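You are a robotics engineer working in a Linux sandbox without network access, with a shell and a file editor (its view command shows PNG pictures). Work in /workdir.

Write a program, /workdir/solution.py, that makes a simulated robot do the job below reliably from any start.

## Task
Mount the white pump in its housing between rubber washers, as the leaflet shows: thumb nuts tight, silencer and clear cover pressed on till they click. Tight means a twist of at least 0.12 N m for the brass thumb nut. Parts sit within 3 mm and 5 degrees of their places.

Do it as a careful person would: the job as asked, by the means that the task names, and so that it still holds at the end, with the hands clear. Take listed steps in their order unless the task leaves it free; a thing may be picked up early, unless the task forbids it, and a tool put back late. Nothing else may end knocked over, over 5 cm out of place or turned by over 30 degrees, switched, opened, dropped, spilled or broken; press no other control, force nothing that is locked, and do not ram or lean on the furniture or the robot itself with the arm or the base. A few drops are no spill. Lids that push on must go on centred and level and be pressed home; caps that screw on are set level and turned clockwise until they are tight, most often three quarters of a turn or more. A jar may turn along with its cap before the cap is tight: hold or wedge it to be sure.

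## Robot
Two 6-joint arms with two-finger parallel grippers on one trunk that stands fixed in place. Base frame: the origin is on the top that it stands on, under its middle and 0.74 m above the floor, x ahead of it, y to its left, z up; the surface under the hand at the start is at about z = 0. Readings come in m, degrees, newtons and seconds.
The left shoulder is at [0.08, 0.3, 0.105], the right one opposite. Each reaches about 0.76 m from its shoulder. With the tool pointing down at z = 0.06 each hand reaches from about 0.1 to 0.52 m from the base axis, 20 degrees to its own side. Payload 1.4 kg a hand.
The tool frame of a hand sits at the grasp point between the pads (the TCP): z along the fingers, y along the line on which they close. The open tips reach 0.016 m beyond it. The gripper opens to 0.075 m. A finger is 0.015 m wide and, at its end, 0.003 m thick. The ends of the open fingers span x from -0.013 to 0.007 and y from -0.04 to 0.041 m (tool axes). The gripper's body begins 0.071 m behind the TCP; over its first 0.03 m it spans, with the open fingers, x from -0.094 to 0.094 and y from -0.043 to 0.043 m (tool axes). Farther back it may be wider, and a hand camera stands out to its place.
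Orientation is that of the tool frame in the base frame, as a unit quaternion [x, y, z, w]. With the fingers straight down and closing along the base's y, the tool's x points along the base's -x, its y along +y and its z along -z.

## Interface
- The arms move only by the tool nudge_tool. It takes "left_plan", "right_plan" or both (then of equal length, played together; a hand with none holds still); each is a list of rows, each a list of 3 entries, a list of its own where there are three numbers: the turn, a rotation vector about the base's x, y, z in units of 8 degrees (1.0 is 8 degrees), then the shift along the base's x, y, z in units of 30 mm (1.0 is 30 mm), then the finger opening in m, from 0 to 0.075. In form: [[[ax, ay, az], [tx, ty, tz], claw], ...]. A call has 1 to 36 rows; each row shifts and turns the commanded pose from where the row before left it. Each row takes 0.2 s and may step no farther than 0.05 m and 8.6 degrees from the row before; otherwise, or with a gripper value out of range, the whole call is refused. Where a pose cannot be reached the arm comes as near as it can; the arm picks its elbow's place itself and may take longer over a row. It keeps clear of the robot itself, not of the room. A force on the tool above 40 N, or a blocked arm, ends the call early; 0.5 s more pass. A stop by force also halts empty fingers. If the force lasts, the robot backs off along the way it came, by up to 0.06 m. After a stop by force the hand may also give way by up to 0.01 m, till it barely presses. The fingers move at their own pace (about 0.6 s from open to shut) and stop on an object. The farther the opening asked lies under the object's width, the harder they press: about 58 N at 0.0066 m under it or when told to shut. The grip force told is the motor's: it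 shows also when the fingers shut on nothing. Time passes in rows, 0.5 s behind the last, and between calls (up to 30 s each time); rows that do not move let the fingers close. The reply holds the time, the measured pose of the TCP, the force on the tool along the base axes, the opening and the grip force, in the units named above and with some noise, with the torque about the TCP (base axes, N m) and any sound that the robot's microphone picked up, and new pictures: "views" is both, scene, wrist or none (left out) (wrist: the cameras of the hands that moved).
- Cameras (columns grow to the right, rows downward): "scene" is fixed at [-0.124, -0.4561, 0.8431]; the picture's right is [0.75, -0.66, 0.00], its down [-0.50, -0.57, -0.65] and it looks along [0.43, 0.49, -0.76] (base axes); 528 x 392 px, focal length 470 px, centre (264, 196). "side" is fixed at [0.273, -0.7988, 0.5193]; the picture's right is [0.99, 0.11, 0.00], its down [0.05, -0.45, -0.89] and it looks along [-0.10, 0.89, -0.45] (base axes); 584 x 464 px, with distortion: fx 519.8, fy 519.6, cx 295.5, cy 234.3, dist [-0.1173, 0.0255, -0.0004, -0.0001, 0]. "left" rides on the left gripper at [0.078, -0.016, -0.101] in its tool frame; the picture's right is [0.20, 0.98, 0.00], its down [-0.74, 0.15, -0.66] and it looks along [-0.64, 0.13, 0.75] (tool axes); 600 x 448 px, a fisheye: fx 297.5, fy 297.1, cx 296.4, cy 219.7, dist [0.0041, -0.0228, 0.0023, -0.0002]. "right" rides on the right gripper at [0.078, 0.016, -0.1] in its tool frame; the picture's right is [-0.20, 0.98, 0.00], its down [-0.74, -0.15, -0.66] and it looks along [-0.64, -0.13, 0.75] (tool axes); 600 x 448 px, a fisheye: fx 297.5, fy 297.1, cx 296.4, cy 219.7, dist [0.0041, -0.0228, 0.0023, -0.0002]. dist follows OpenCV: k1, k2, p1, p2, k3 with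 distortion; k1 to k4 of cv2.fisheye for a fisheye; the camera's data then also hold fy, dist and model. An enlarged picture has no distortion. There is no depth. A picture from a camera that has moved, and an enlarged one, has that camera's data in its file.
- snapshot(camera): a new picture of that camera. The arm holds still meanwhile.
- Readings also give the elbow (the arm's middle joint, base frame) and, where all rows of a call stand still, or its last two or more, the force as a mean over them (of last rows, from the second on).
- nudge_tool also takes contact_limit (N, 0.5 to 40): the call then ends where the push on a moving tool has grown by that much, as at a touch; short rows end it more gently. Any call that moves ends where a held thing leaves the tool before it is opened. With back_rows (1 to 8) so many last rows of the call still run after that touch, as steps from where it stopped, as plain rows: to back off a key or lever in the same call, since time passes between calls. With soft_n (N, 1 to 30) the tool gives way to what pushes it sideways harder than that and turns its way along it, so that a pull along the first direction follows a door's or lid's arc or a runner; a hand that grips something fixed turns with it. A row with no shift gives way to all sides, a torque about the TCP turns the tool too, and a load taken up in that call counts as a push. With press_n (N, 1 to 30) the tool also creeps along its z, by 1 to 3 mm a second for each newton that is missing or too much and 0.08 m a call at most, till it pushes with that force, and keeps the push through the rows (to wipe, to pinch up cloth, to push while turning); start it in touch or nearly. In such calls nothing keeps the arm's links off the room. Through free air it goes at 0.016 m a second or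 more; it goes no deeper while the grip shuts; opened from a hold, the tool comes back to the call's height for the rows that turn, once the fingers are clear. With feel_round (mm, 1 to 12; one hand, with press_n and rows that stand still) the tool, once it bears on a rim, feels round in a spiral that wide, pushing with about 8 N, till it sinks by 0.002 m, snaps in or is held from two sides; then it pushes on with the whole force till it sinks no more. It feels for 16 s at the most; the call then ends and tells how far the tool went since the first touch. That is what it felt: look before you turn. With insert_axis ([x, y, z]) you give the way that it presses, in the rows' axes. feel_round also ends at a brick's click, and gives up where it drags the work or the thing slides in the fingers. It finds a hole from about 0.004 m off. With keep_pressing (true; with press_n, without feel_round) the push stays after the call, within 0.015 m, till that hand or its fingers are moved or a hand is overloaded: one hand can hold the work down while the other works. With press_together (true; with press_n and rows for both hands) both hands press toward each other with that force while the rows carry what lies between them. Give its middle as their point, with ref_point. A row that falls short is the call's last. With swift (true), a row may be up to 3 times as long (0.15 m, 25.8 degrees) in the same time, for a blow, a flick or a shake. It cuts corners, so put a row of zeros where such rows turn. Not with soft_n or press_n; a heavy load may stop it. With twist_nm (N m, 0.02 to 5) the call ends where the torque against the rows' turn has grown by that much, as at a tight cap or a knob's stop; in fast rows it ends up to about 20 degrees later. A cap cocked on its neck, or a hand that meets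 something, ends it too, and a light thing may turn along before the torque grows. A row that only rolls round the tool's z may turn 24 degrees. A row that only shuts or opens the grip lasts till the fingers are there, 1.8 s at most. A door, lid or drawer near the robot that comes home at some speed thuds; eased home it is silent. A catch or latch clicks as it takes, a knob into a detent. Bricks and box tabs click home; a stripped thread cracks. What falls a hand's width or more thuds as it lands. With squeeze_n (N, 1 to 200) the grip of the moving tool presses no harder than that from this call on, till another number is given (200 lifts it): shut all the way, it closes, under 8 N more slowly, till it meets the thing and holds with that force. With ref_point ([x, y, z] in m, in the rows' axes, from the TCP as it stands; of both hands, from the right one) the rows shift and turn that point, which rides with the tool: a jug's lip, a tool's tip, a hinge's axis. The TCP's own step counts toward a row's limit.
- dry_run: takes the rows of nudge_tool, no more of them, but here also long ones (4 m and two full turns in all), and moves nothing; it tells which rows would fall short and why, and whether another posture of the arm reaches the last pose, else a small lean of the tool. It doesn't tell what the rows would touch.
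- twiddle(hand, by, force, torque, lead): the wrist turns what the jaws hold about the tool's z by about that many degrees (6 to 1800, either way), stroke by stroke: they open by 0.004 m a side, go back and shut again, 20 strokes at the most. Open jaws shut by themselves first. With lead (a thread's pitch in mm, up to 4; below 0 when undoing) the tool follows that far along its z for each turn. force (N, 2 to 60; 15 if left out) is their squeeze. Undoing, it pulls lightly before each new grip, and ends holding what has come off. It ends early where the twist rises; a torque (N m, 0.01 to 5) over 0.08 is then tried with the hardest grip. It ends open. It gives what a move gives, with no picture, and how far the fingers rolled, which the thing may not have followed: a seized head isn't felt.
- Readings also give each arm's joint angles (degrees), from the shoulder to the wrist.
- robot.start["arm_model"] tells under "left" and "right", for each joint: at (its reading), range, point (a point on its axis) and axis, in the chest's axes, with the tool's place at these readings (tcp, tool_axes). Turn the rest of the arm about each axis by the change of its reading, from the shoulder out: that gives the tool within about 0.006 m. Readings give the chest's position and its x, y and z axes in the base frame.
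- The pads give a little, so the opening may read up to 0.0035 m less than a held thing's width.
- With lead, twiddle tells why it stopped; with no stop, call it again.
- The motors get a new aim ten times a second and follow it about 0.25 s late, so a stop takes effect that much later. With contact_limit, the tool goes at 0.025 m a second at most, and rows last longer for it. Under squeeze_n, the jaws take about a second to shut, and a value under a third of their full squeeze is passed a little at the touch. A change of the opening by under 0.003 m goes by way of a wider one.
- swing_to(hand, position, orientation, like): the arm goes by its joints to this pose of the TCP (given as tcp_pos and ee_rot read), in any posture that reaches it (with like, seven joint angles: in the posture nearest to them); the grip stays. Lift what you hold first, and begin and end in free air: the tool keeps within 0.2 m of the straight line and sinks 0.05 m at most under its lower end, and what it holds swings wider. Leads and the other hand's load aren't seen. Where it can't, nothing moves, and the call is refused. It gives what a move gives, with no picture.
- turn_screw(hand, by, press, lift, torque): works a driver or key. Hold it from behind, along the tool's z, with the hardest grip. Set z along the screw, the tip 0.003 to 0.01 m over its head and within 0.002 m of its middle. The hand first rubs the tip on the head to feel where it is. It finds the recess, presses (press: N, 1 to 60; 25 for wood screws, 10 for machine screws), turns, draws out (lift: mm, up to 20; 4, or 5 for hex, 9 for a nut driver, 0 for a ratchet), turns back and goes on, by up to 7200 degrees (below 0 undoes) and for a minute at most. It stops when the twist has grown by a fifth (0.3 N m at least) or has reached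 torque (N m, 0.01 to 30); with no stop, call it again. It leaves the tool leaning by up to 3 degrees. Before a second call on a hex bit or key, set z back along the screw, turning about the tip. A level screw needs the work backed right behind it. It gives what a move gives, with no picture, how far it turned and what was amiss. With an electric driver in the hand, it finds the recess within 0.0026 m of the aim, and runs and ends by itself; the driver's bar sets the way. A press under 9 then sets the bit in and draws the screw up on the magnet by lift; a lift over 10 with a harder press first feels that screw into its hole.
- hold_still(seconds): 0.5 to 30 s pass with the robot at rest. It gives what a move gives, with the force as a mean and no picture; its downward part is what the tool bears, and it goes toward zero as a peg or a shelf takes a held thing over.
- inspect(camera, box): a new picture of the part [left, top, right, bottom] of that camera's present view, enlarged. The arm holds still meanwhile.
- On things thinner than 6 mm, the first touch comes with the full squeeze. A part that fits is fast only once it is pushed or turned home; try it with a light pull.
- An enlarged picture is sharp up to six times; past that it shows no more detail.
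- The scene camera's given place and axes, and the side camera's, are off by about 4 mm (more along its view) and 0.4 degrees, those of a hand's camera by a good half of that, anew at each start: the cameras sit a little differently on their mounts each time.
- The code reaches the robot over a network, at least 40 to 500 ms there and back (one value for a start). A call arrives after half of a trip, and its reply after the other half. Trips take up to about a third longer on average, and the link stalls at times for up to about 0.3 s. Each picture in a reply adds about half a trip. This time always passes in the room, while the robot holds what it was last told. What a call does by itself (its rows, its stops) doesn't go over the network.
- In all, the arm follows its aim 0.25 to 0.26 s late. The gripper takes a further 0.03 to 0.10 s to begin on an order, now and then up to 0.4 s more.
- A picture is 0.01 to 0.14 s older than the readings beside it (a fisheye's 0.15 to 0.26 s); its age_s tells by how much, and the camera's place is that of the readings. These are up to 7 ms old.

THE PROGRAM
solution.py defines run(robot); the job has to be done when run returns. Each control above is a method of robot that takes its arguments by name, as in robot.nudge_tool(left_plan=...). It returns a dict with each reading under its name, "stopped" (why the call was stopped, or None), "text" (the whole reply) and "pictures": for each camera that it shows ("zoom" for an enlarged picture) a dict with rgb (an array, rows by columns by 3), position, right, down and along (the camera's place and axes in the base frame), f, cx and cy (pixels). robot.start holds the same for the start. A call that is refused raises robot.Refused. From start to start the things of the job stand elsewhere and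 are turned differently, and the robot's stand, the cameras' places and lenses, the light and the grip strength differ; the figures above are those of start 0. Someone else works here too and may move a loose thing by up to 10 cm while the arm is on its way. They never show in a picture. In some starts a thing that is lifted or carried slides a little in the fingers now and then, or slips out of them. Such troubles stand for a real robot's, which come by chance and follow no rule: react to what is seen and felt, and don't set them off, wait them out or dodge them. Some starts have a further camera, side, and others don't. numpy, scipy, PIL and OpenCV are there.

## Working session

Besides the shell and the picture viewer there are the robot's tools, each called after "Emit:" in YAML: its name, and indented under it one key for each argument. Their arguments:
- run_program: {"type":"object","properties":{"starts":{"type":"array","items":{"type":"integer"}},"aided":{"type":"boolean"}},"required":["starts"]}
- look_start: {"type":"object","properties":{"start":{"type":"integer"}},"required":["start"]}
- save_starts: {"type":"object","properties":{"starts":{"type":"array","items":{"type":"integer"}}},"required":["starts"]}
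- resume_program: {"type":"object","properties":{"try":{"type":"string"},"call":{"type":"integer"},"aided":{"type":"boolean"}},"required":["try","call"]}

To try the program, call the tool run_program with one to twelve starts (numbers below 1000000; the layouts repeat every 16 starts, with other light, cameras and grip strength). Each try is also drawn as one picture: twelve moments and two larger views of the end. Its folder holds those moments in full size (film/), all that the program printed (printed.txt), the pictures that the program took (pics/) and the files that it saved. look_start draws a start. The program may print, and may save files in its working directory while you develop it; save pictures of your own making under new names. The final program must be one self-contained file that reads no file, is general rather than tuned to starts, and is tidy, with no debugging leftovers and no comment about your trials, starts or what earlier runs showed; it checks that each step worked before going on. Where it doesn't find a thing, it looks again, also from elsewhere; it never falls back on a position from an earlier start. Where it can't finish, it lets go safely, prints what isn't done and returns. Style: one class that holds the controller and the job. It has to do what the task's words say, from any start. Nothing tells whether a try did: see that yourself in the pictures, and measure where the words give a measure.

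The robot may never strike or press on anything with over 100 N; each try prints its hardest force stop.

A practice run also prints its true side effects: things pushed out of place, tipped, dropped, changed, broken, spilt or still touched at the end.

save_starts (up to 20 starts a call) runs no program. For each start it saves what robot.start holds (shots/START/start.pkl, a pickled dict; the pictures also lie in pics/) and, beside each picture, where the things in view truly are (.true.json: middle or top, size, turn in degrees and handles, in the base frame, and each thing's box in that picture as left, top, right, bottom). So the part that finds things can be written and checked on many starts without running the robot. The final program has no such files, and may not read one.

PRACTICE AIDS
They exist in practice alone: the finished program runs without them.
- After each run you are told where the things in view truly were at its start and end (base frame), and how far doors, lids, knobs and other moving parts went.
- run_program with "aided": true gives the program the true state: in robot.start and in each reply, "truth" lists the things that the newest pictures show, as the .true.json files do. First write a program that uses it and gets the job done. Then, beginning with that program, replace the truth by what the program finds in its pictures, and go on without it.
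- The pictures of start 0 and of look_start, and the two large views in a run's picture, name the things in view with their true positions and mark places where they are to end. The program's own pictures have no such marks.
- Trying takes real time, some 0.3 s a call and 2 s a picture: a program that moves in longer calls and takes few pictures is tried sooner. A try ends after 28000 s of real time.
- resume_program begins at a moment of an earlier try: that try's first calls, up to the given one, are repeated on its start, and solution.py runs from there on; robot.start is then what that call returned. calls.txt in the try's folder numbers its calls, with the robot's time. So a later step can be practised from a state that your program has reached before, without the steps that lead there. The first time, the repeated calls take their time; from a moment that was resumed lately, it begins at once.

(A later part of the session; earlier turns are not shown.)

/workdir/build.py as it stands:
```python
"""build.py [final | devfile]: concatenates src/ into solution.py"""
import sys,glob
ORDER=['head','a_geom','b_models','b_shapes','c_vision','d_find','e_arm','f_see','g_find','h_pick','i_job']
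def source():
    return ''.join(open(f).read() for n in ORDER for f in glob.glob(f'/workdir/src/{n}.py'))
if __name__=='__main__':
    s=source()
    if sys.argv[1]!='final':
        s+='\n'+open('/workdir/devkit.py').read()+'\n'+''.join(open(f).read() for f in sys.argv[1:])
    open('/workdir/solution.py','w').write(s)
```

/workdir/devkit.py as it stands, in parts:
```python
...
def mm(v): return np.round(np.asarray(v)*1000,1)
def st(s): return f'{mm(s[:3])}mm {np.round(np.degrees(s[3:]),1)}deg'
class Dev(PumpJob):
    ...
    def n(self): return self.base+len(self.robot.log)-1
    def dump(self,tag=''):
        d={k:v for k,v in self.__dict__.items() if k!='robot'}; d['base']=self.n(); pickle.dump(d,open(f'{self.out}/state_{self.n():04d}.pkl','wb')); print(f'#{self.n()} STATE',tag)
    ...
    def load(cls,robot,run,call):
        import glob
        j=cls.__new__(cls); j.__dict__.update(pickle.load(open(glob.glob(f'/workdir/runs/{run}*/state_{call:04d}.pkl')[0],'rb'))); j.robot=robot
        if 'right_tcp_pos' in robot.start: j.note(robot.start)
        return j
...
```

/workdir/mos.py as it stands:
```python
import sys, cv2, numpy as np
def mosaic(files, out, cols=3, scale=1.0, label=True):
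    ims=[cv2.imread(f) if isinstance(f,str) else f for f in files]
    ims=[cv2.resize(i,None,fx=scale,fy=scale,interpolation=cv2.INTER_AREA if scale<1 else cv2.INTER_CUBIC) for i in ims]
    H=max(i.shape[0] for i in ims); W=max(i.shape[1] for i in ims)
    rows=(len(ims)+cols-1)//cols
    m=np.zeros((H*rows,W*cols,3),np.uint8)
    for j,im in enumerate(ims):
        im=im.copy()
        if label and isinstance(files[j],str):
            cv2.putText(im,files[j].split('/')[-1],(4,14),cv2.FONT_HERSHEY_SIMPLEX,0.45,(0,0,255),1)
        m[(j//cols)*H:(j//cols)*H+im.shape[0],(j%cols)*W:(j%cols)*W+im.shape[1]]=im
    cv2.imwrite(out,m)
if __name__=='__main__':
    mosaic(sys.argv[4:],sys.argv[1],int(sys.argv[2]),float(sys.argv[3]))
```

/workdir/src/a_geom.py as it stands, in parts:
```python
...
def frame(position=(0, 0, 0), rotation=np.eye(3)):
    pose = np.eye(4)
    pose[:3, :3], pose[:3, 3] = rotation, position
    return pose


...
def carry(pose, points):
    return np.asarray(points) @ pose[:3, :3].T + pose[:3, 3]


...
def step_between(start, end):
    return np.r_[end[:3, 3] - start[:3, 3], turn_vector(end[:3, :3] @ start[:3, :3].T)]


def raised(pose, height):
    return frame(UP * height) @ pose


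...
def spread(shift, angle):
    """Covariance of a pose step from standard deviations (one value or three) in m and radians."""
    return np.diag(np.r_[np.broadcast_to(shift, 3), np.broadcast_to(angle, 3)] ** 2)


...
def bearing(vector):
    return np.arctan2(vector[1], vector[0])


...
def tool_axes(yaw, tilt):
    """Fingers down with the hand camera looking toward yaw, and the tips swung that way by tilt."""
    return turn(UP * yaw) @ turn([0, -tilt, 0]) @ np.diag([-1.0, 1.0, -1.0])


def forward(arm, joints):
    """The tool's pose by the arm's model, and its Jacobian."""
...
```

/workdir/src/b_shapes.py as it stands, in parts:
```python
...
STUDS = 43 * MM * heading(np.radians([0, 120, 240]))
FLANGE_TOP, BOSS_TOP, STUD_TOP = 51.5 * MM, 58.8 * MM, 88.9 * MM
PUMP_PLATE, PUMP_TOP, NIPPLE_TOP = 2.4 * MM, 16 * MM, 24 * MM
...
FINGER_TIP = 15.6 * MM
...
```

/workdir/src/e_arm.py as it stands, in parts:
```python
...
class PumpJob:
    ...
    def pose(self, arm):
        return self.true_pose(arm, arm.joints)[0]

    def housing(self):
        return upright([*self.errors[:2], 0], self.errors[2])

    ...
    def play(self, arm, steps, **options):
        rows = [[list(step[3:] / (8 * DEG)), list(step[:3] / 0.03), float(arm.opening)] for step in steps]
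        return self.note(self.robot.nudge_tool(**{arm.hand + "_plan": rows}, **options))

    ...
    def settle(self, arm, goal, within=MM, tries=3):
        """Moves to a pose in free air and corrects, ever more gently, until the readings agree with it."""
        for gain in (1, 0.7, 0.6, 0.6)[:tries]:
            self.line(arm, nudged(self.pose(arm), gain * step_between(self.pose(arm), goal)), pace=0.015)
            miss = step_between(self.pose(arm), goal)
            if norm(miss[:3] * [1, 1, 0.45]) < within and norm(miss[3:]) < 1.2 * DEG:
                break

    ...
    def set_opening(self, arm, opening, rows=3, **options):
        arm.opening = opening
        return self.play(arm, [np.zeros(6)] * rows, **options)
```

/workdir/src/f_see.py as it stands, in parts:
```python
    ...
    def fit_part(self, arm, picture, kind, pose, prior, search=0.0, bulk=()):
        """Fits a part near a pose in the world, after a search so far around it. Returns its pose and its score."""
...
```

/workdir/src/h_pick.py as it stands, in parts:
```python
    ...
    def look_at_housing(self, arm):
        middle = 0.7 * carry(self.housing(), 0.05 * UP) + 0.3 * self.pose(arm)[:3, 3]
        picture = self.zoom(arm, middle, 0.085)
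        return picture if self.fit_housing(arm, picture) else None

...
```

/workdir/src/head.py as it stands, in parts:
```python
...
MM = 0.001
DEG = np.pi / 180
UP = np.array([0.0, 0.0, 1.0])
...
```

Emit:
resume_program:
  try: "012_start0"
  call: 187
  aided: true

```text
start 0: the program ran to its end; ended at 551 s after 29 calls; force stops 0; side effects: none; picture: runs/013_start0/film.png
truly, at the start (base frame, m): thick rubber washer middle [0.292, 0.201, 0.01], turned -112.0 degrees; thick rubber washer middle [0.276, 0.162, 0.01], turned -112.0 degrees; thick rubber washer middle [0.26, 0.123, 0.01], turned -112.0 degrees; thick rubber washer middle [0.331, 0.185, 0.01], turned -112.0 degrees; thick rubber washer middle [0.314, 0.146, 0.01], turned -112.0 degrees; thick rubber washer middle [0.298, 0.107, 0.01], turned -112.0 degrees; white pump middle [0.443, 0.236, 0.012], turned -65.0 degrees; brass thumb nut middle [0.148, -0.051, 0.006], turned -119.0 degrees; brass thumb nut middle [0.189, -0.22, 0.006], turned -72.0 degrees; brass thumb nut middle [0.172, -0.174, 0.006], turned -70.0 degrees; blue silencer middle [0.148, -0.232, 0.008], turned -144.0 degrees; clear pump cover middle [0.377, -0.216, 0.036], turned 46.0 degrees; yellow washer carrier middle [0.295, 0.154, 0.006], turned -112.0 degrees; black pump housing middle [0.32, -0.02, 0.056], turned -90.0 degrees; leaflet middle [0.614, -0.02, 0.133], turned -90.0 degrees
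truly, at the end (base frame, m): thick rubber washer middle [0.299, -0.056, 0.075], turned -96.0 degrees; thick rubber washer middle [0.363, -0.02, 0.075], turned -126.0 degrees; thick rubber washer middle [0.299, 0.018, 0.063], turned -122.0 degrees; thick rubber washer middle [0.299, 0.018, 0.075], turned -139.0 degrees; thick rubber washer middle [0.298, -0.056, 0.063], turned 132.0 degrees; thick rubber washer middle [0.363, -0.02, 0.063], turned -82.0 degrees; white pump middle [0.331, -0.02, 0.08], turned -91.0 degrees; brass thumb nut middle [0.298, -0.057, 0.09], turned 130.0 degrees; brass thumb nut middle [0.189, -0.22, 0.006], turned -72.0 degrees; brass thumb nut middle [0.172, -0.174, 0.006], turned -70.0 degrees; blue silencer middle [0.148, -0.232, 0.008], turned -144.0 degrees; clear pump cover middle [0.377, -0.216, 0.036], turned 46.0 degrees; black pump housing middle [0.32, -0.02, 0.056], turned -90.0 degrees; yellow washer carrier middle [0.294, 0.155, 0.006], turned -112.0 degrees; leaflet middle [0.614, -0.02, 0.133], turned -90.0 degrees
2  0. ]deg
   nut seen 0.74 [ 0.  -1.   4.1]mm [-0.1 -0.2  0. ]deg tool [  2.1  -5.8 -10.5]mm [ -1.7   0.9 -56.1]deg
  #26 twiddle stopped: the grip shut on nothing
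t: 547.5
left_tcp_pos: [0.266, 0.428, 0.1721]
left_ee_rot: [-0.254, 0.965, 0.024, 0.066]
left_ft_force: [-0.4, 0.5, -0.6]
left_mean force: [-0.13, 0.02, -0.02]
left_ft_torque: [0.02, 0.04, 0.02]
left_grip_width: 0.0281
left_grasp_force: 0.0
left_joint angles: [-31.2, -3.3, 0.0, 96.2, 79.1, 90.5, -1.7]
left_elbow: [0.0639, 0.3019, 0.3691]
right_tcp_pos: [0.2971, -0.0715, 0.087]
right_ee_rot: [0.657, 0.753, -0.025, -0.034]
right_ft_force: [0.4, 0.3, -0.8]
right_mean force: [0.35, 0.21, 0.17]
right_ft_torque: [-0.09, 0.01, -0.05]
right_grip_width: 0.0
right_grasp_force: 0.1
right_joint angles: [35.6, 11.2, 0.0, 101.3, 71.2, 86.9, 117.6]
right_elbow: [0.1179, -0.259, 0.364]
chest position: [-0.0001, -0.0001, 0.105]
chest axes: [[1.0, 0.0, 0.0], [0.0, 1.0, 0.0], [0.0, 0.0, 1.0]]
fingers rolled: 0.0
strokes: 0
stopped: the grip shut on nothing
#214 housing right 0.78/0.59 [ 1.1 -0.5  0.1]mm [-0.1  0.1  0. ]deg 
#214 nut 0.72/0.57 at [302.8 -60.9  83.4] moved [-0.3 -0.5  0.1]mm [-0.7 -0.6 -0. ]deg
   nut seen 0.72 [-0.3 -0.5  4.2]mm [-0.7 -0.6 -0. ]deg tool [ -0.6 -15.7 -13.4]mm [ -3.1   1.1 -56.8]deg
  #28 twiddle stopped: the jaws are shut, and hold nothing
t: 550.5
left_tcp_pos: [0.266, 0.428, 0.1721]
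left_ee_rot: [-0.254, 0.965, 0.024, 0.066]
left_ft_force: [-0.2, 0.1, -0.7]
left_mean force: [0.06, -0.01, -0.33]
left_ft_torque: [0.02, 0.02, 0.04]
left_grip_width: 0.0281
left_grasp_force: 0.1
left_joint angles: [-31.2, -3.3, 0.0, 96.2, 79.1, 90.5, -1.7]
left_elbow: [0.0639, 0.3019, 0.3691]
right_tcp_pos: [0.2971, -0.0715, 0.087]
right_ee_rot: [0.657, 0.753, -0.025, -0.034]
right_ft_force: [0.0, 0.7, 0.1]
right_mean force: [0.36, 0.31, 0.28]
right_ft_torque: [-0.02, 0.04, 0.0]
right_grip_width: 0.0
right_grasp_force: 0.0
right_joint angles: [35.6, 11.2, 0.0, 101.3, 71.1, 86.9, 117.6]
right_elbow: [0.1179, -0.259, 0.364]
chest position: [-0.0001, -0.0001, 0.105]
chest axes: [[1.0, 0.0, 0.0], [0.0, 1.0, 0.0], [0.0, 0.0, 1.0]]
fingers rolled: 0.0
strokes: 0
stopped: the jaws are shut, and hold nothing
#216 housing right 0.79/0.59 [ 0.1 -0.   0. ]mm [0. 0. 0.]deg 
#216 nut 0.69/0.57 at [302.8 -60.9  83.4] moved [-0.3 -0.6  0. ]mm [-0.6 -0.3 -0. ]deg
   nut seen 0.69 [-0.3 -0.6  4.2]mm [-0.6 -0.3 -0. ]deg tool [ -0.5 -15.7 -13.4]mm [ -3.1   1.2 -56.8]deg
#216 STATE turned
calls 30 pics 10 real 327 cpu 4
```

```bash
cd /workdir && grep -v '^left_\|^chest\|elbow' runs/013_start0/printed.txt | cut -c1-190 | head -110; cat runs/013_start0/calls.txt | tail -32 | cut -c1-150
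```

```text
== nut right yaw 69.70574819532999 tilt 0.0
#189 nut 0.66/1.00 x3 at [150.4 -52.5  -0. ] moved [-0.8  0.8 -0.6]mm [-0.3  0.9 -0. ]deg
#190 settle x1 [1.2 0.7 0.5]mm [-0.2 -0.4  0.2]deg
#191 nut 0.62/1.00 x3 at [149.8 -53.2   1.3] moved [-0.6 -0.6  1.3]mm [-0.6  1.7 -0. ]deg
#193 settle x2 [-0.4  0.6 -1.4]mm [-0.1  0.5  0.1]deg
#196 nut 0.61/0.72 at [149.9 -51.5  27.6] moved [ 0.9  1.7 -1. ]mm [ 0.4 -0.3  0. ]deg
pick True 0.0168 21.9 [-1.8 -0.2 17.9]mm [-0.  -0.1 69.9]deg
#196 STATE held
#198 housing right 0.77/0.75 [1.4 1.  0.1]mm [-0.1  0.4 -0.1]deg 
#198 nut 0.73/0.67 at [302.5 -60.1 105.4] moved [ 0.  0. -0.]mm [-0.  0.  0.]deg
#200 settle x2 [ 0.7 -0.1 -0.9]mm [-0.   0.  -0.2]deg
#201 housing right 0.79/0.70 [-0.4  0.  -0.1]mm [0.  0.1 0.1]deg 
#201 nut 0.65/0.67 at [302.5 -61.4  91.4] moved [-0.  -0.1 -0. ]mm [0. 0. 0.]deg
line up True [-0.3 -0.8 12.2]mm [-0.1  0.2 -0.1]deg
#201 STATE above
#202 to 0.089 [ 0.6  0.1 10.3]mm [ 0.   0.  -0.1]deg F [2.1, 1.3, 0.9] w 0.0168 22.3
#203 to 0.087 [0.4 0.6 7.5]mm [ 0.1  0.1 -0.1]deg F [3.0, 0.3, 1.5] w 0.0168 21.3
#204 to 0.085 [0.6 0.8 7. ]mm [ 0.1 -0.3  0.1]deg F [0.6, 0.1, 0.9] w 0.0168 21.9
#205 to 0.083 [0.8 0.8 3.9]mm [ 0.3 -0.3  0.2]deg F [1.2, 0.6, 0.8] w 0.0166 21.4
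#206 to 0.081 [0.7 0.8 3.8]mm [ 0.3 -0.3  0. ]deg F [-0.5, 0.2, 0.5] w 0.0166 21.8
#207 to 0.079 [0.9 0.7 3.6]mm [ 0.3 -0.4  0. ]deg F [2.7, 2.3, 3.7] w 0.0166 22.3
#207 STATE on
#208 housing right 0.78/0.69 [0.3 0.4 0.3]mm [-0.1  0.   0. ]deg 
#208 nut 0.69/0.65 at [303.5 -60.   83.3] moved [0.6 0.6 0.5]mm [-0.1  0.3 -0. ]deg
   nut seen 0.69 [0.6 0.6 4.1]mm [-0.1  0.3 -0. ]deg tool [-0.9 -0.5  3.4]mm [-0.1 -0.4 69.9]deg
t: 444.5
right_tcp_pos: [0.299, -0.0597, 0.0923]
right_ee_rot: [0.647, 0.762, -0.007, -0.027]
right_ft_force: [-0.8, 0.4, -0.8]
right_mean force: [-0.99, -0.44, -0.28]
right_ft_torque: [-0.02, -0.02, -0.02]
right_grip_width: 0.075
right_grasp_force: 0.1
right_joint angles: [37.2, 11.1, 0.0, 100.2, 70.1, 87.2, 117.8]
fingers rolled: 103.0
strokes: 5
#210 housing right 0.75/0.68 [-1.5 -0.5  0.3]mm [-0.  -0.6 -0. ]deg 
#210 nut 0.74/1.00 at [303.2 -61.4  83.1] moved [ 0.  -0.8 -0.2]mm [-0.1 -0.8  0. ]deg
   nut seen 0.74 [ 0.  -0.8  3.9]mm [-0.1 -0.8  0. ]deg tool [ 0.4 -3.1 -8.1]mm [ -1.1  -0.1 -55.5]deg
t: 518.9
right_tcp_pos: [0.301, -0.0625, 0.0901]
right_ee_rot: [0.651, 0.758, -0.014, -0.034]
right_ft_force: [0.6, 0.3, 0.3]
right_mean force: [-0.51, 0.01, -0.15]
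right_ft_torque: [-0.01, 0.01, 0.03]
right_grip_width: 0.0748
right_grasp_force: 0.0
right_joint angles: [36.3, 12.0, 0.0, 99.7, 70.8, 86.5, 117.5]
fingers rolled: 3.0
strokes: 3
#212 housing right 0.77/0.67 [-0.2  0.2  0.1]mm [ 0.2 -0.   0.1]deg 
#212 nut 0.74/1.00 at [303.3 -61.6  83.3] moved [ 0.  -1.   0.2]mm [-0.1 -0.2  0. ]deg
   nut seen 0.74 [ 0.  -1.   4.1]mm [-0.1 -0.2  0. ]deg tool [  2.1  -5.8 -10.5]mm [ -1.7   0.9 -56.1]deg
  #26 twiddle stopped: the grip shut on nothing
t: 547.5
right_tcp_pos: [0.2971, -0.0715, 0.087]
right_ee_rot: [0.657, 0.753, -0.025, -0.034]
right_ft_force: [0.4, 0.3, -0.8]
right_mean force: [0.35, 0.21, 0.17]
right_ft_torque: [-0.09, 0.01, -0.05]
right_grip_width: 0.0
right_grasp_force: 0.1
right_joint angles: [35.6, 11.2, 0.0, 101.3, 71.2, 86.9, 117.6]
fingers rolled: 0.0
strokes: 0
stopped: the grip shut on nothing
#214 housing right 0.78/0.59 [ 1.1 -0.5  0.1]mm [-0.1  0.1  0. ]deg 
#214 nut 0.72/0.57 at [302.8 -60.9  83.4] moved [-0.3 -0.5  0.1]mm [-0.7 -0.6 -0. ]deg
   nut seen 0.72 [-0.3 -0.5  4.2]mm [-0.7 -0.6 -0. ]deg tool [ -0.6 -15.7 -13.4]mm [ -3.1   1.1 -56.8]deg
  #28 twiddle stopped: the jaws are shut, and hold nothing
t: 550.5
right_tcp_pos: [0.2971, -0.0715, 0.087]
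right_ee_rot: [0.657, 0.753, -0.025, -0.034]
right_ft_force: [0.0, 0.7, 0.1]
right_mean force: [0.36, 0.31, 0.28]
right_ft_torque: [-0.02, 0.04, 0.0]
right_grip_width: 0.0
right_grasp_force: 0.0
right_joint angles: [35.6, 11.2, 0.0, 101.3, 71.1, 86.9, 117.6]
fingers rolled: 0.0
strokes: 0
stopped: the jaws are shut, and hold nothing
#216 housing right 0.79/0.59 [ 0.1 -0.   0. ]mm [0. 0. 0.]deg 
#216 nut 0.69/0.57 at [302.8 -60.9  83.4] moved [-0.3 -0.6  0. ]mm [-0.6 -0.3 -0. ]deg
   nut seen 0.69 [-0.3 -0.6  4.2]mm [-0.6 -0.3 -0. ]deg tool [ -0.5 -15.7 -13.4]mm [ -3.1   1.2 -56.8]deg
#216 STATE turned
calls 30 pics 10 real 327 cpu 4
185 344.0 s inspect
186 344.7 s inspect
187 345.9 s nudge_tool
188 350.6 s nudge_tool
189 351.2 s inspect
190 353.1 s nudge_tool
191 353.3 s inspect
192 354.9 s nudge_tool
193 356.1 s nudge_tool
194 358.8 s nudge_tool
195 360.6 s nudge_tool
196 360.9 s inspect
197 365.1 s nudge_tool
198 365.4 s inspect
199 367.1 s nudge_tool
200 368.3 s nudge_tool
201 368.6 s inspect
202 370.2 s nudge_tool
203 371.5 s nudge_tool
204 372.7 s nudge_tool
205 374.2 s nudge_tool
206 375.4 s nudge_tool
207 376.8 s nudge_tool
208 377.4 s inspect
209 444.5 s twiddle
210 444.8 s inspect
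211 518.9 s twiddle
212 519.2 s inspect
213 547.5 s twiddle
214 547.9 s inspect
215 550.5 s twiddle
216 550.9 s inspect
```

```bash
cd /workdir && ls runs/013_start0/pics/*zoom.png | tail -8 | xargs python mos.py tmp/m.png 4 0.6
```

```text
(no output)
```

View /workdir/tmp/m.png

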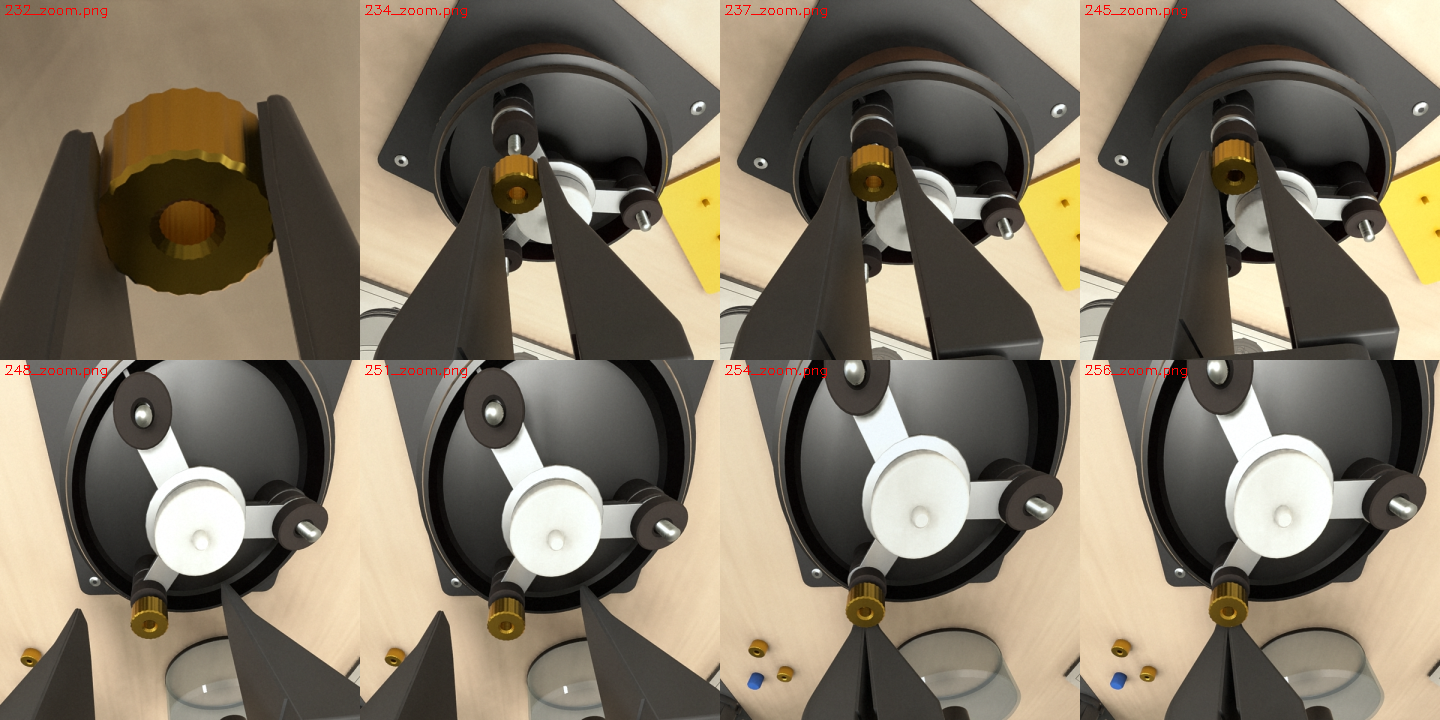

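```bash
cd /workdir
cat > x6.py <<'EOF'
NUT_SEAT=BOSS_TOP+.018+PUMP_PLATE
def nut_look(j,arm,seat,z):
    pic=j.look_at_housing(arm); p,s=j.fit_part(arm,pic,'nut',j.housing()@raised(seat,z-seat[2,3]),spread([MM,MM,3*MM],2*DEG))
    T=[(t['centre'],t['yaw'],t['tilt']) for t in j.robot.log[-1][2].get('truth',[]) if 'nut' in t['name'] and t['centre'][2]>.05]
    p=inv(j.housing())@p; print('   nut seen',round(s,2),st(step_between(seat,p)),T); return p[2,3]
def where(j,arm,seat,tag,r):
    p=inv(j.housing())@j.pose(arm); tip=carry(p,[0,0,FINGER_TIP])-seat[:3,3]
    print(f'#{j.n()} t{r["t"]}',tag,'tip',mm(tip),'lean',np.round(np.degrees(p[:2,2]),1),'J',np.round(np.degrees(arm.joints),1),'F',r[arm.hand+'_ft_force'],'T',r[arm.hand+'_ft_torque'],'w',arm.width,arm.grip)
def roll(j,arm,to,pace=23*DEG,**k):
    angle=to-arm.joints[5]; n=int(np.ceil(abs(angle)/pace)); axis=forward(arm,arm.joints)[0][:3,2]
    return j.play(arm,[np.r_[0,0,0,axis*angle/n]]*n,**k)
def main(robot):
    j=Dev.load(robot,'013',207); arm=j.arms[0]; print(np.degrees(arm.limits))
    seat=frame(STUDS[2]+UP*NUT_SEAT); z=.0832
    r=j.set_opening(arm,.028); arm.held=None; where(j,arm,seat,'open',r)
    def centre():
        yaw=bearing(-j.pose(arm)[:3,0]); goal=frame(carry(j.housing(),seat[:3,3])+UP*(.006+FINGER_TIP),tool_axes(yaw,0)); j.settle(arm,goal,1.2*MM)
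    centre()
    for k in range(9):
        try: r=roll(j,arm,-112*DEG)
        except robot.Refused: r=roll(j,arm,-112*DEG,swift=True)
        where(j,arm,seat,'back',r); z=nut_look(j,arm,seat,z); centre(); j.dump()
        r=j.set_opening(arm,0.,3,squeeze_n=20); where(j,arm,seat,'shut',r)
        try: r=roll(j,arm,112*DEG,twist_nm=.15)
        except robot.Refused: r=roll(j,arm,112*DEG,8*DEG,twist_nm=.15)
        where(j,arm,seat,'turned',r); stop=r['stopped']
        if k==0 or stop: print([l for l in r['text'].split('\n') if not l.startswith(('left','right','chest'))])
        r=j.set_opening(arm,.028); where(j,arm,seat,'open',r)
        if stop and z<.0805: break
    z=nut_look(j,arm,seat,z); j.dump('turned')
EOF
python build.py xlib.py x6.py
```

```text
(no output)
```

Emit:
resume_program:
  try: "013_start0"
  call: 207
  aided: true

```text
start 0: the program ran to its end; ended at 505 s after 71 calls; force stops 0; side effects: none; picture: runs/014_start0/film.png
truly, at the start (base frame, m): thick rubber washer middle [0.292, 0.201, 0.01], turned -112.0 degrees; thick rubber washer middle [0.276, 0.162, 0.01], turned -112.0 degrees; thick rubber washer middle [0.26, 0.123, 0.01], turned -112.0 degrees; thick rubber washer middle [0.331, 0.185, 0.01], turned -112.0 degrees; thick rubber washer middle [0.314, 0.146, 0.01], turned -112.0 degrees; thick rubber washer middle [0.298, 0.107, 0.01], turned -112.0 degrees; white pump middle [0.443, 0.236, 0.012], turned -65.0 degrees; brass thumb nut middle [0.148, -0.051, 0.006], turned -119.0 degrees; brass thumb nut middle [0.189, -0.22, 0.006], turned -72.0 degrees; brass thumb nut middle [0.172, -0.174, 0.006], turned -70.0 degrees; blue silencer middle [0.148, -0.232, 0.008], turned -144.0 degrees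; clear pump cover middle [0.377, -0.216, 0.036], turned 46.0 degrees; yellow washer carrier middle [0.295, 0.154, 0.006], turned -112.0 degrees; black pump housing middle [0.32, -0.02, 0.056], turned -90.0 degrees; leaflet middle [0.614, -0.02, 0.133], turned -90.0 degrees
truly, at the end (base frame, m): thick rubber washer middle [0.298, -0.056, 0.075], turned -41.0 degrees; thick rubber washer middle [0.363, -0.022, 0.075], turned -125.0 degrees; thick rubber washer middle [0.299, 0.017, 0.063], turned -122.0 degrees; thick rubber washer middle [0.299, 0.017, 0.075], turned -140.0 degrees; thick rubber washer middle [0.298, -0.057, 0.063], turned 133.0 degrees; thick rubber washer middle [0.363, -0.022, 0.063], turned -84.0 degrees; white pump middle [0.33, -0.021, 0.08], turned -91.0 degrees; brass thumb nut middle [0.298, -0.057, 0.086], turned 157.0 degrees; brass thumb nut middle [0.189, -0.22, 0.006], turned -72.0 degrees; brass thumb nut middle [0.172, -0.174, 0.006], turned -70.0 degrees; blue silencer middle [0.148, -0.232, 0.008], turned -144.0 degrees; clear pump cover middle [0.377, -0.216, 0.036], turned 46.0 degrees; black pump housing middle [0.32, -0.02, 0.056], turned -91.0 degrees; yellow washer carrier middle [0.294, 0.155, 0.006], turned -112.0 degrees; leaflet middle [0.614, -0.02, 0.133], turned -90.0 degrees
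 shut tip [0.3 1.3 6.7] lean [0.1 0.4] J [ 51.4  12.8  95.5  71.3  86.6 -97. ] F [0.3, -1.7, -0.1] T [0.02, -0.02, 0.01] w 0.0169 16.3
#260 t473.9 turned tip [-3.7  2.3  5. ] lean [-0.4  0.1] J [37.1 13.  95.7 71.4 86.7 97.1] F [-4.4, -3.5, 0.8] T [0.04, -0.16, 0.11] w 0.0169 16.3
#261 t475.5 open tip [-4.   0.9  3.4] lean [-0.6  0.2] J [36.9 12.8 96.3 71.  86.5 97.2] F [0.2, 0.5, 1.4] T [0.0, 0.06, 0.02] w 0.0281 0.0
#262 t478.3 back tip [0.8 0.2 6.2] lean [0.1 0.7] J [ 51.1  12.4  96.   70.9  86.3 -97.4] F [5.5, 7.6, 3.5] T [-0.09, 0.09, -0.08] w 0.0281 0.1
#263 housing right 0.70/0.82 [-0.2 -0.1  0.1]mm [-0. -0. -0.]deg 
#263 nut 0.67/1.00 at [302.2 -60.1  81.5] moved [-1.   0.8 -0.7]mm [-0.2  0.2  0. ]deg
   nut seen 0.67 [-1.   0.8  2.3]mm [-0.2  0.2  0. ]deg [([0.298, -0.057, 0.087], -157.0, 0)]
#266 settle x3 [-0.4  0.5  0.7]mm [ 0.2  0.1 -0. ]deg
#266 STATE 
#267 t484.9 shut tip [0.4 1.  6.7] lean [0. 0.] J [ 51.3  13.1  95.2  71.6  86.7 -97.1] F [-0.2, -0.1, -0.9] T [-0.09, 0.02, -0.04] w 0.0169 17.2
#268 t488.1 turned tip [-3.   1.9  5.3] lean [-0.4  0.3] J [36.9 12.9 95.8 71.2 86.6 97. ] F [-1.7, -2.8, 0.8] T [-0.11, -0.16, 0.09] w 0.0161 16.8
#269 t489.7 open tip [-3.5 -0.2  3. ] lean [-0.6  0.1] J [36.7 12.8 96.4 71.  86.6 97.1] F [0.8, 1.0, 1.8] T [0.0, 0.02, 0.03] w 0.0281 0.0
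#270 t492.8 back tip [ 0.4 -1.8  5.9] lean [0.2 0.3] J [ 51.1  12.3  96.3  70.9  86.7 -97.2] F [-5.1, -6.6, -4.1] T [0.16, -0.01, -0.13] w 0.0281 0.1
#271 housing right 0.71/0.82 [ 0.7  0.  -0.2]mm [ 0.1 -0.1 -0.1]deg 
#271 nut 0.69/1.00 at [302.1 -60.2  81.2] moved [-0.9  0.7 -0.3]mm [-0.4  0.4  0. ]deg
   nut seen 0.69 [-1.   0.7  2. ]mm [-0.4  0.4  0. ]deg [([0.298, -0.057, 0.087], 7.0, 0)]
#274 settle x3 [0.1 1.2 0.3]mm [ 0.4 -0.1  0.1]deg
#274 STATE 
#275 t499.4 shut tip [0.1 1.4 6.1] lean [0.  0.3] J [ 51.4  12.9  95.5  71.3  86.5 -97. ] F [0.3, 0.4, 0.5] T [0.01, 0.0, -0.01] w 0.0169 16.5
#276 t502.8 turned tip [-3.2  1.2  4.5] lean [0.2 0.8] J [36.8 12.  97.1 70.1 86.5 97.3] F [6.6, 5.0, 4.7] T [-0.12, 0.11, 0.12] w 0.0169 16.8
#277 t504.4 open tip [-3.2 -0.1  3.2] lean [-0.2  0.9] J [36.5 12.  97.4 70.  86.2 97.4] F [0.6, -0.1, 2.1] T [0.03, 0.01, 0.05] w 0.0279 0.1
#278 housing right 0.70/0.78 [ 0.8 -0.5  0.8]mm [ 0.3 -0.4  0.2]deg 
#278 nut 0.67/1.00 at [302.7 -61.2  79.3] moved [-0.5 -0.4 -2. ]mm [ 0.4  0.1 -0. ]deg
   nut seen 0.67 [-0.4 -0.4  0.1]mm [ 0.4  0.1 -0. ]deg [([0.298, -0.057, 0.086], 157.0, 0)]
#278 STATE turned
calls 72 pics 10 real 281 cpu 3
```

```bash
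cd /workdir && cat runs/014_start0/printed.txt | grep -v 'STATE\| nut 0' | cut -c1-220
```

```text
[[-148.  -88.    2.  -88.    2. -118.]
 [ 173.  118.  175.   88.  178.  118.]]
#208 t378.7 open tip [-0.6 -0.3  4.6] lean [0.2 0.1] J [44.3 24.  81.1 74.5 87.1 -0.4] F [1.4, 0.7, 2.5] T [0.05, 0.0, 0.01] w 0.0278 0.0
#211 settle x3 [-1.1 -1.  -1.1]mm [-0.3  0.2 -0.2]deg
#212 t384.3 back tip [ 0.  -2.4  6.1] lean [-0.1 -0.1] J [  51.1   11.7   96.9   71.6   86.9 -104.8] F [-3.4, -4.0, -2.4] T [-0.02, -0.12, -0.08] w 0.0278 0.0
#213 housing right 0.75/0.82 [-0.5  1.2 -0.4]mm [-0.   0.2 -0.1]deg 
   nut seen 0.75 [-0.7  0.6  4.3]mm [ 0.2  0.1 -0. ]deg [([0.298, -0.057, 0.09], -145.0, 0)]
#215 settle x2 [-1.1  0.1  0.2]mm [-0.2  0.2  0.2]deg
#216 t389.7 shut tip [-0.5  1.2  6.3] lean [0.1 0.2] J [  51.3   11.5   97.1   71.1   87.  -104.8] F [-0.7, -0.4, -0.4] T [0.03, -0.02, -0.01] w 0.0166 16.5
#217 t393.1 turned tip [-1.2  0.3  5.7] lean [-0.5  0.1] J [36.6 13.2 95.3 71.8 86.6 96.8] F [7.2, 6.2, 5.2] T [-0.24, 0.07, 0.11] w 0.0162 16.6
['t: 393.1']
#218 t394.7 open tip [-1.5  0.2  4.7] lean [-0.7 -0.1] J [36.6 13.4 95.3 71.8 86.6 97. ] F [-0.7, -0.6, -0.3] T [0.01, -0.02, 0.06] w 0.0281 0.1
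#219 t397.5 back tip [1.1 1.5 5.5] lean [-0.3  0.4] J [ 51.2  13.3  95.   71.5  86.6 -96.6] F [5.2, 6.2, 2.9] T [-0.08, 0.12, -0.1] w 0.0281 0.0
#220 housing right 0.71/0.80 [ 0.8 -0.8  0.7]mm [-0.2 -0.2 -0.2]deg 
   nut seen 0.71 [-0.9  0.7  5.1]mm [-0.2  0.3  0. ]deg [([0.298, -0.057, 0.09], 6.0, 0)]
#222 settle x2 [-0.2  1.1  0.2]mm [0.3 0.2 0.2]deg
#223 t402.9 shut tip [-0.3  1.2  6.3] lean [-0.1  0.2] J [ 51.5  13.   95.4  71.5  86.6 -96.8] F [0.1, -1.8, -0.7] T [-0.05, 0.03, -0.02] w 0.0169 16.1
#224 t406.5 turned tip [-2.8  1.9  4.9] lean [-0.5  0. ] J [37.  13.1 95.6 71.5 86.7 97.4] F [7.4, 4.3, 4.6] T [-0.2, 0.06, 0.09] w 0.0169 16.8
#225 t408.1 open tip [-3.2  1.4  4.6] lean [-0.6 -0. ] J [36.9 13.1 95.6 71.6 86.6 97.3] F [0.9, 0.3, 0.3] T [-0.03, -0.02, 0.01] w 0.0279 0.1
#226 t410.9 back tip [1.2 0.2 7. ] lean [0.5 0.5] J [ 51.4  12.4  96.   70.8  86.9 -97. ] F [4.3, 5.1, 3.1] T [-0.06, 0.05, -0.09] w 0.0279 0.1
#227 housing right 0.69/0.82 [-0.  -0.2 -0.2]mm [-0.1 -0.1  0. ]deg 
   nut seen 0.67 [-1.1  0.8  4.6]mm [-0.4  0.5  0. ]deg [([0.298, -0.057, 0.089], 157.0, 0)]
#230 settle x3 [-0.7  1.2  0.9]mm [0.3 0.2 0.3]deg
#231 t417.5 shut tip [-0.7  1.4  6.8] lean [-0.2  0.3] J [ 51.4  12.9  95.2  71.7  86.3 -97.1] F [0.8, 0.5, 0.8] T [-0.08, 0.06, -0.01] w 0.0169 17.5
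#232 t420.8 turned tip [-2.3  0.8  5.5] lean [-0.5  0.4] J [36.6 12.8 95.8 71.3 86.4 97.2] F [6.5, 4.7, 4.4] T [-0.18, -0.04, 0.18] w 0.0168 15.8
#233 t422.2 open tip [-2.8  0.1  3.6] lean [-0.7  0.2] J [36.6 12.9 96.1 71.1 86.3 97.1] F [0.8, 0.0, 1.5] T [0.02, 0.0, -0.01] w 0.0278 0.1
#234 t425.1 back tip [ 0.3 -0.6  5.3] lean [0.2 0.7] J [ 51.2  12.3  96.4  70.6  86.5 -96.8] F [3.6, 3.3, 1.7] T [-0.06, 0.05, -0.08] w 0.0278 0.1
#235 housing right 0.70/0.82 [-0.4  0.2  0.2]mm [0. 0. 0.]deg 
   nut seen 0.75 [-1.   0.7  4.3]mm [-0.6  0.3 -0. ]deg [([0.298, -0.057, 0.089], -49.0, 0)]
#236 settle x1 [0.  1.2 0.3]mm [ 0.7 -0.1  0.2]deg
#237 t429.2 shut tip [-0.6  1.4  6.3] lean [0.1 0.5] J [ 51.5  12.7  95.7  71.   86.5 -96.6] F [-0.7, -2.1, 0.4] T [0.05, -0.03, -0.01] w 0.0163 16.2
#238 t432.8 turned tip [-2.5  1.8  5. ] lean [-0.4 -0. ] J [37.  13.2 95.4 71.5 86.8 96.7] F [6.2, 3.9, 5.5] T [-0.25, 0.02, 0.12] w 0.0163 16.6
#239 t434.4 open tip [-4.   0.2  3.3] lean [-0.5 -0.2] J [37.  12.9 96.1 71.3 86.9 97. ] F [1.5, 0.7, 1.9] T [-0.01, 0.04, 0.03] w 0.0283 0.1
#240 t437.3 back tip [0.5 1.6 6.5] lean [ 0.5 -0.2] J [ 51.8  13.1  95.3  71.4  87.3 -96.9] F [6.1, 7.3, 2.7] T [-0.05, 0.13, -0.09] w 0.0283 0.0
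#241 housing right 0.70/0.82 [ 0.5 -0.1 -0.3]mm [-0.  0. -0.]deg 
   nut seen 0.67 [-0.9  0.8  3.7]mm [-0.5  0.4  0. ]deg [([0.298, -0.057, 0.088], 101.0, 0)]
#244 settle x3 [-0.2  1.1  0.8]mm [ 0.1 -0.1 -0. ]deg
#245 t443.7 shut tip [-0.   1.5  6.6] lean [-0.2  0.3] J [ 51.3  12.9  95.3  71.6  86.4 -97.7] F [1.5, 1.3, 0.1] T [-0.04, 0.05, 0.02] w 0.0171 17.3
#246 t447.0 turned tip [-2.3  1.4  5.1] lean [-0.9  0.1] J [36.7 13.4 95.2 71.8 86.3 97.1] F [5.5, 4.1, 4.2] T [-0.08, -0.08, 0.09] w 0.0171 16.6
#247 t448.6 open tip [-4.1 -1.   1.8] lean [-1.4 -0.1] J [36.5 13.3 96.  71.6 86.2 97.2] F [0.2, 0.4, 1.2] T [0.02, 0.06, 0.02] w 0.0281 0.1
#248 t451.4 back tip [ 1.5 -1.8  4.9] lean [-1.2 -0. ] J [ 50.6  13.6  94.7  72.4  85.8 -97.3] F [-6.0, -5.6, -2.7] T [0.04, -0.11, -0.13] w 0.0281 0.0
#249 housing right 0.70/0.81 [-0.7  0.9  0.3]mm [ 0.  -0.1  0.1]deg 
   nut seen 0.74 [-0.9  0.8  3.3]mm [-0.4  0.4 -0. ]deg [([0.298, -0.057, 0.088], -109.0, 0)]
#252 settle x3 [-1.2  0.2 -0.1]mm [ 0.2 -0.1  0.1]deg
#253 t458.1 shut tip [0.5 0.8 6.4] lean [0.4 0.2] J [ 51.4  12.7  95.7  71.1  87.  -96.9] F [1.0, 1.4, 1.0] T [-0.05, 0.0, 0.01] w 0.0169 16.4
#254 t462.1 turned tip [-2.5  0.7  5.2] lean [-0.2  0.6] J [36.7 12.4 96.4 70.7 86.4 97.3] F [7.5, 5.8, 4.3] T [-0.15, 0.09, 0.09] w 0.0163 17.6
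#255 t463.7 open tip [-2.8 -0.   3.7] lean [-0.4  0.2] J [36.7 12.7 96.3 71.  86.7 97.4] F [-1.5, -0.6, 0.1] T [0.05, -0.01, 0.02] w 0.0283 0.0
#256 t466.6 back tip [ 0.6 -0.5  6.8] lean [0.4 0.5] J [ 51.1  12.3  96.2  70.9  86.7 -97.2] F [8.0, 6.0, 3.2] T [-0.03, 0.14, -0.1] w 0.0283 0.1
#257 housing right 0.73/0.82 [ 0.5 -0.4 -0.1]mm [-0.  0. -0.]deg 
   nut seen 0.69 [-0.8  0.6  3. ]mm [0.  0.5 0. ]deg [([0.298, -0.057, 0.087], 52.0, 0)]
#258 settle x1 [-0.6 -0.   0.3]mm [ 0.4 -0.3 -0.1]deg
#259 t470.7 shut tip [0.3 1.3 6.7] lean [0.1 0.4] J [ 51.4  12.8  95.5  71.3  86.6 -97. ] F [0.3, -1.7, -0.1] T [0.02, -0.02, 0.01] w 0.0169 16.3
#260 t473.9 turned tip [-3.7  2.3  5. ] lean [-0.4  0.1] J [37.1 13.  95.7 71.4 86.7 97.1] F [-4.4, -3.5, 0.8] T [0.04, -0.16, 0.11] w 0.0169 16.3
#261 t475.5 open tip [-4.   0.9  3.4] lean [-0.6  0.2] J [36.9 12.8 96.3 71.  86.5 97.2] F [0.2, 0.5, 1.4] T [0.0, 0.06, 0.02] w 0.0281 0.0
#262 t478.3 back tip [0.8 0.2 6.2] lean [0.1 0.7] J [ 51.1  12.4  96.   70.9  86.3 -97.4] F [5.5, 7.6, 3.5] T [-0.09, 0.09, -0.08] w 0.0281 0.1
#263 housing right 0.70/0.82 [-0.2 -0.1  0.1]mm [-0. -0. -0.]deg 
   nut seen 0.67 [-1.   0.8  2.3]mm [-0.2  0.2  0. ]deg [([0.298, -0.057, 0.087], -157.0, 0)]
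#266 settle x3 [-0.4  0.5  0.7]mm [ 0.2  0.1 -0. ]deg
#267 t484.9 shut tip [0.4 1.  6.7] lean [0. 0.] J [ 51.3  13.1  95.2  71.6  86.7 -97.1] F [-0.2, -0.1, -0.9] T [-0.09, 0.02, -0.04] w 0.0169 17.2
#268 t488.1 turned tip [-3.   1.9  5.3] lean [-0.4  0.3] J [36.9 12.9 95.8 71.2 86.6 97. ] F [-1.7, -2.8, 0.8] T [-0.11, -0.16, 0.09] w 0.0161 16.8
#269 t489.7 open tip [-3.5 -0.2  3. ] lean [-0.6  0.1] J [36.7 12.8 96.4 71.  86.6 97.1] F [0.8, 1.0, 1.8] T [0.0, 0.02, 0.03] w 0.0281 0.0
#270 t492.8 back tip [ 0.4 -1.8  5.9] lean [0.2 0.3] J [ 51.1  12.3  96.3  70.9  86.7 -97.2] F [-5.1, -6.6, -4.1] T [0.16, -0.01, -0.13] w 0.0281 0.1
#271 housing right 0.71/0.82 [ 0.7  0.  -0.2]mm [ 0.1 -0.1 -0.1]deg 
   nut seen 0.69 [-1.   0.7  2. ]mm [-0.4  0.4  0. ]deg [([0.298, -0.057, 0.087], 7.0, 0)]
#274 settle x3 [0.1 1.2 0.3]mm [ 0.4 -0.1  0.1]deg
#275 t499.4 shut tip [0.1 1.4 6.1] lean [0.  0.3] J [ 51.4  12.9  95.5  71.3  86.5 -97. ] F [0.3, 0.4, 0.5] T [0.01, 0.0, -0.01] w 0.0169 16.5
#276 t502.8 turned tip [-3.2  1.2  4.5] lean [0.2 0.8] J [36.8 12.  97.1 70.1 86.5 97.3] F [6.6, 5.0, 4.7] T [-0.12, 0.11, 0.12] w 0.0169 16.8
#277 t504.4 open tip [-3.2 -0.1  3.2] lean [-0.2  0.9] J [36.5 12.  97.4 70.  86.2 97.4] F [0.6, -0.1, 2.1] T [0.03, 0.01, 0.05] w 0.0279 0.1
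#278 housing right 0.70/0.78 [ 0.8 -0.5  0.8]mm [ 0.3 -0.4  0.2]deg 
   nut seen 0.67 [-0.4 -0.4  0.1]mm [ 0.4  0.1 -0. ]deg [([0.298, -0.057, 0.086], 157.0, 0)]
calls 72 pics 10 real 281 cpu 3
```

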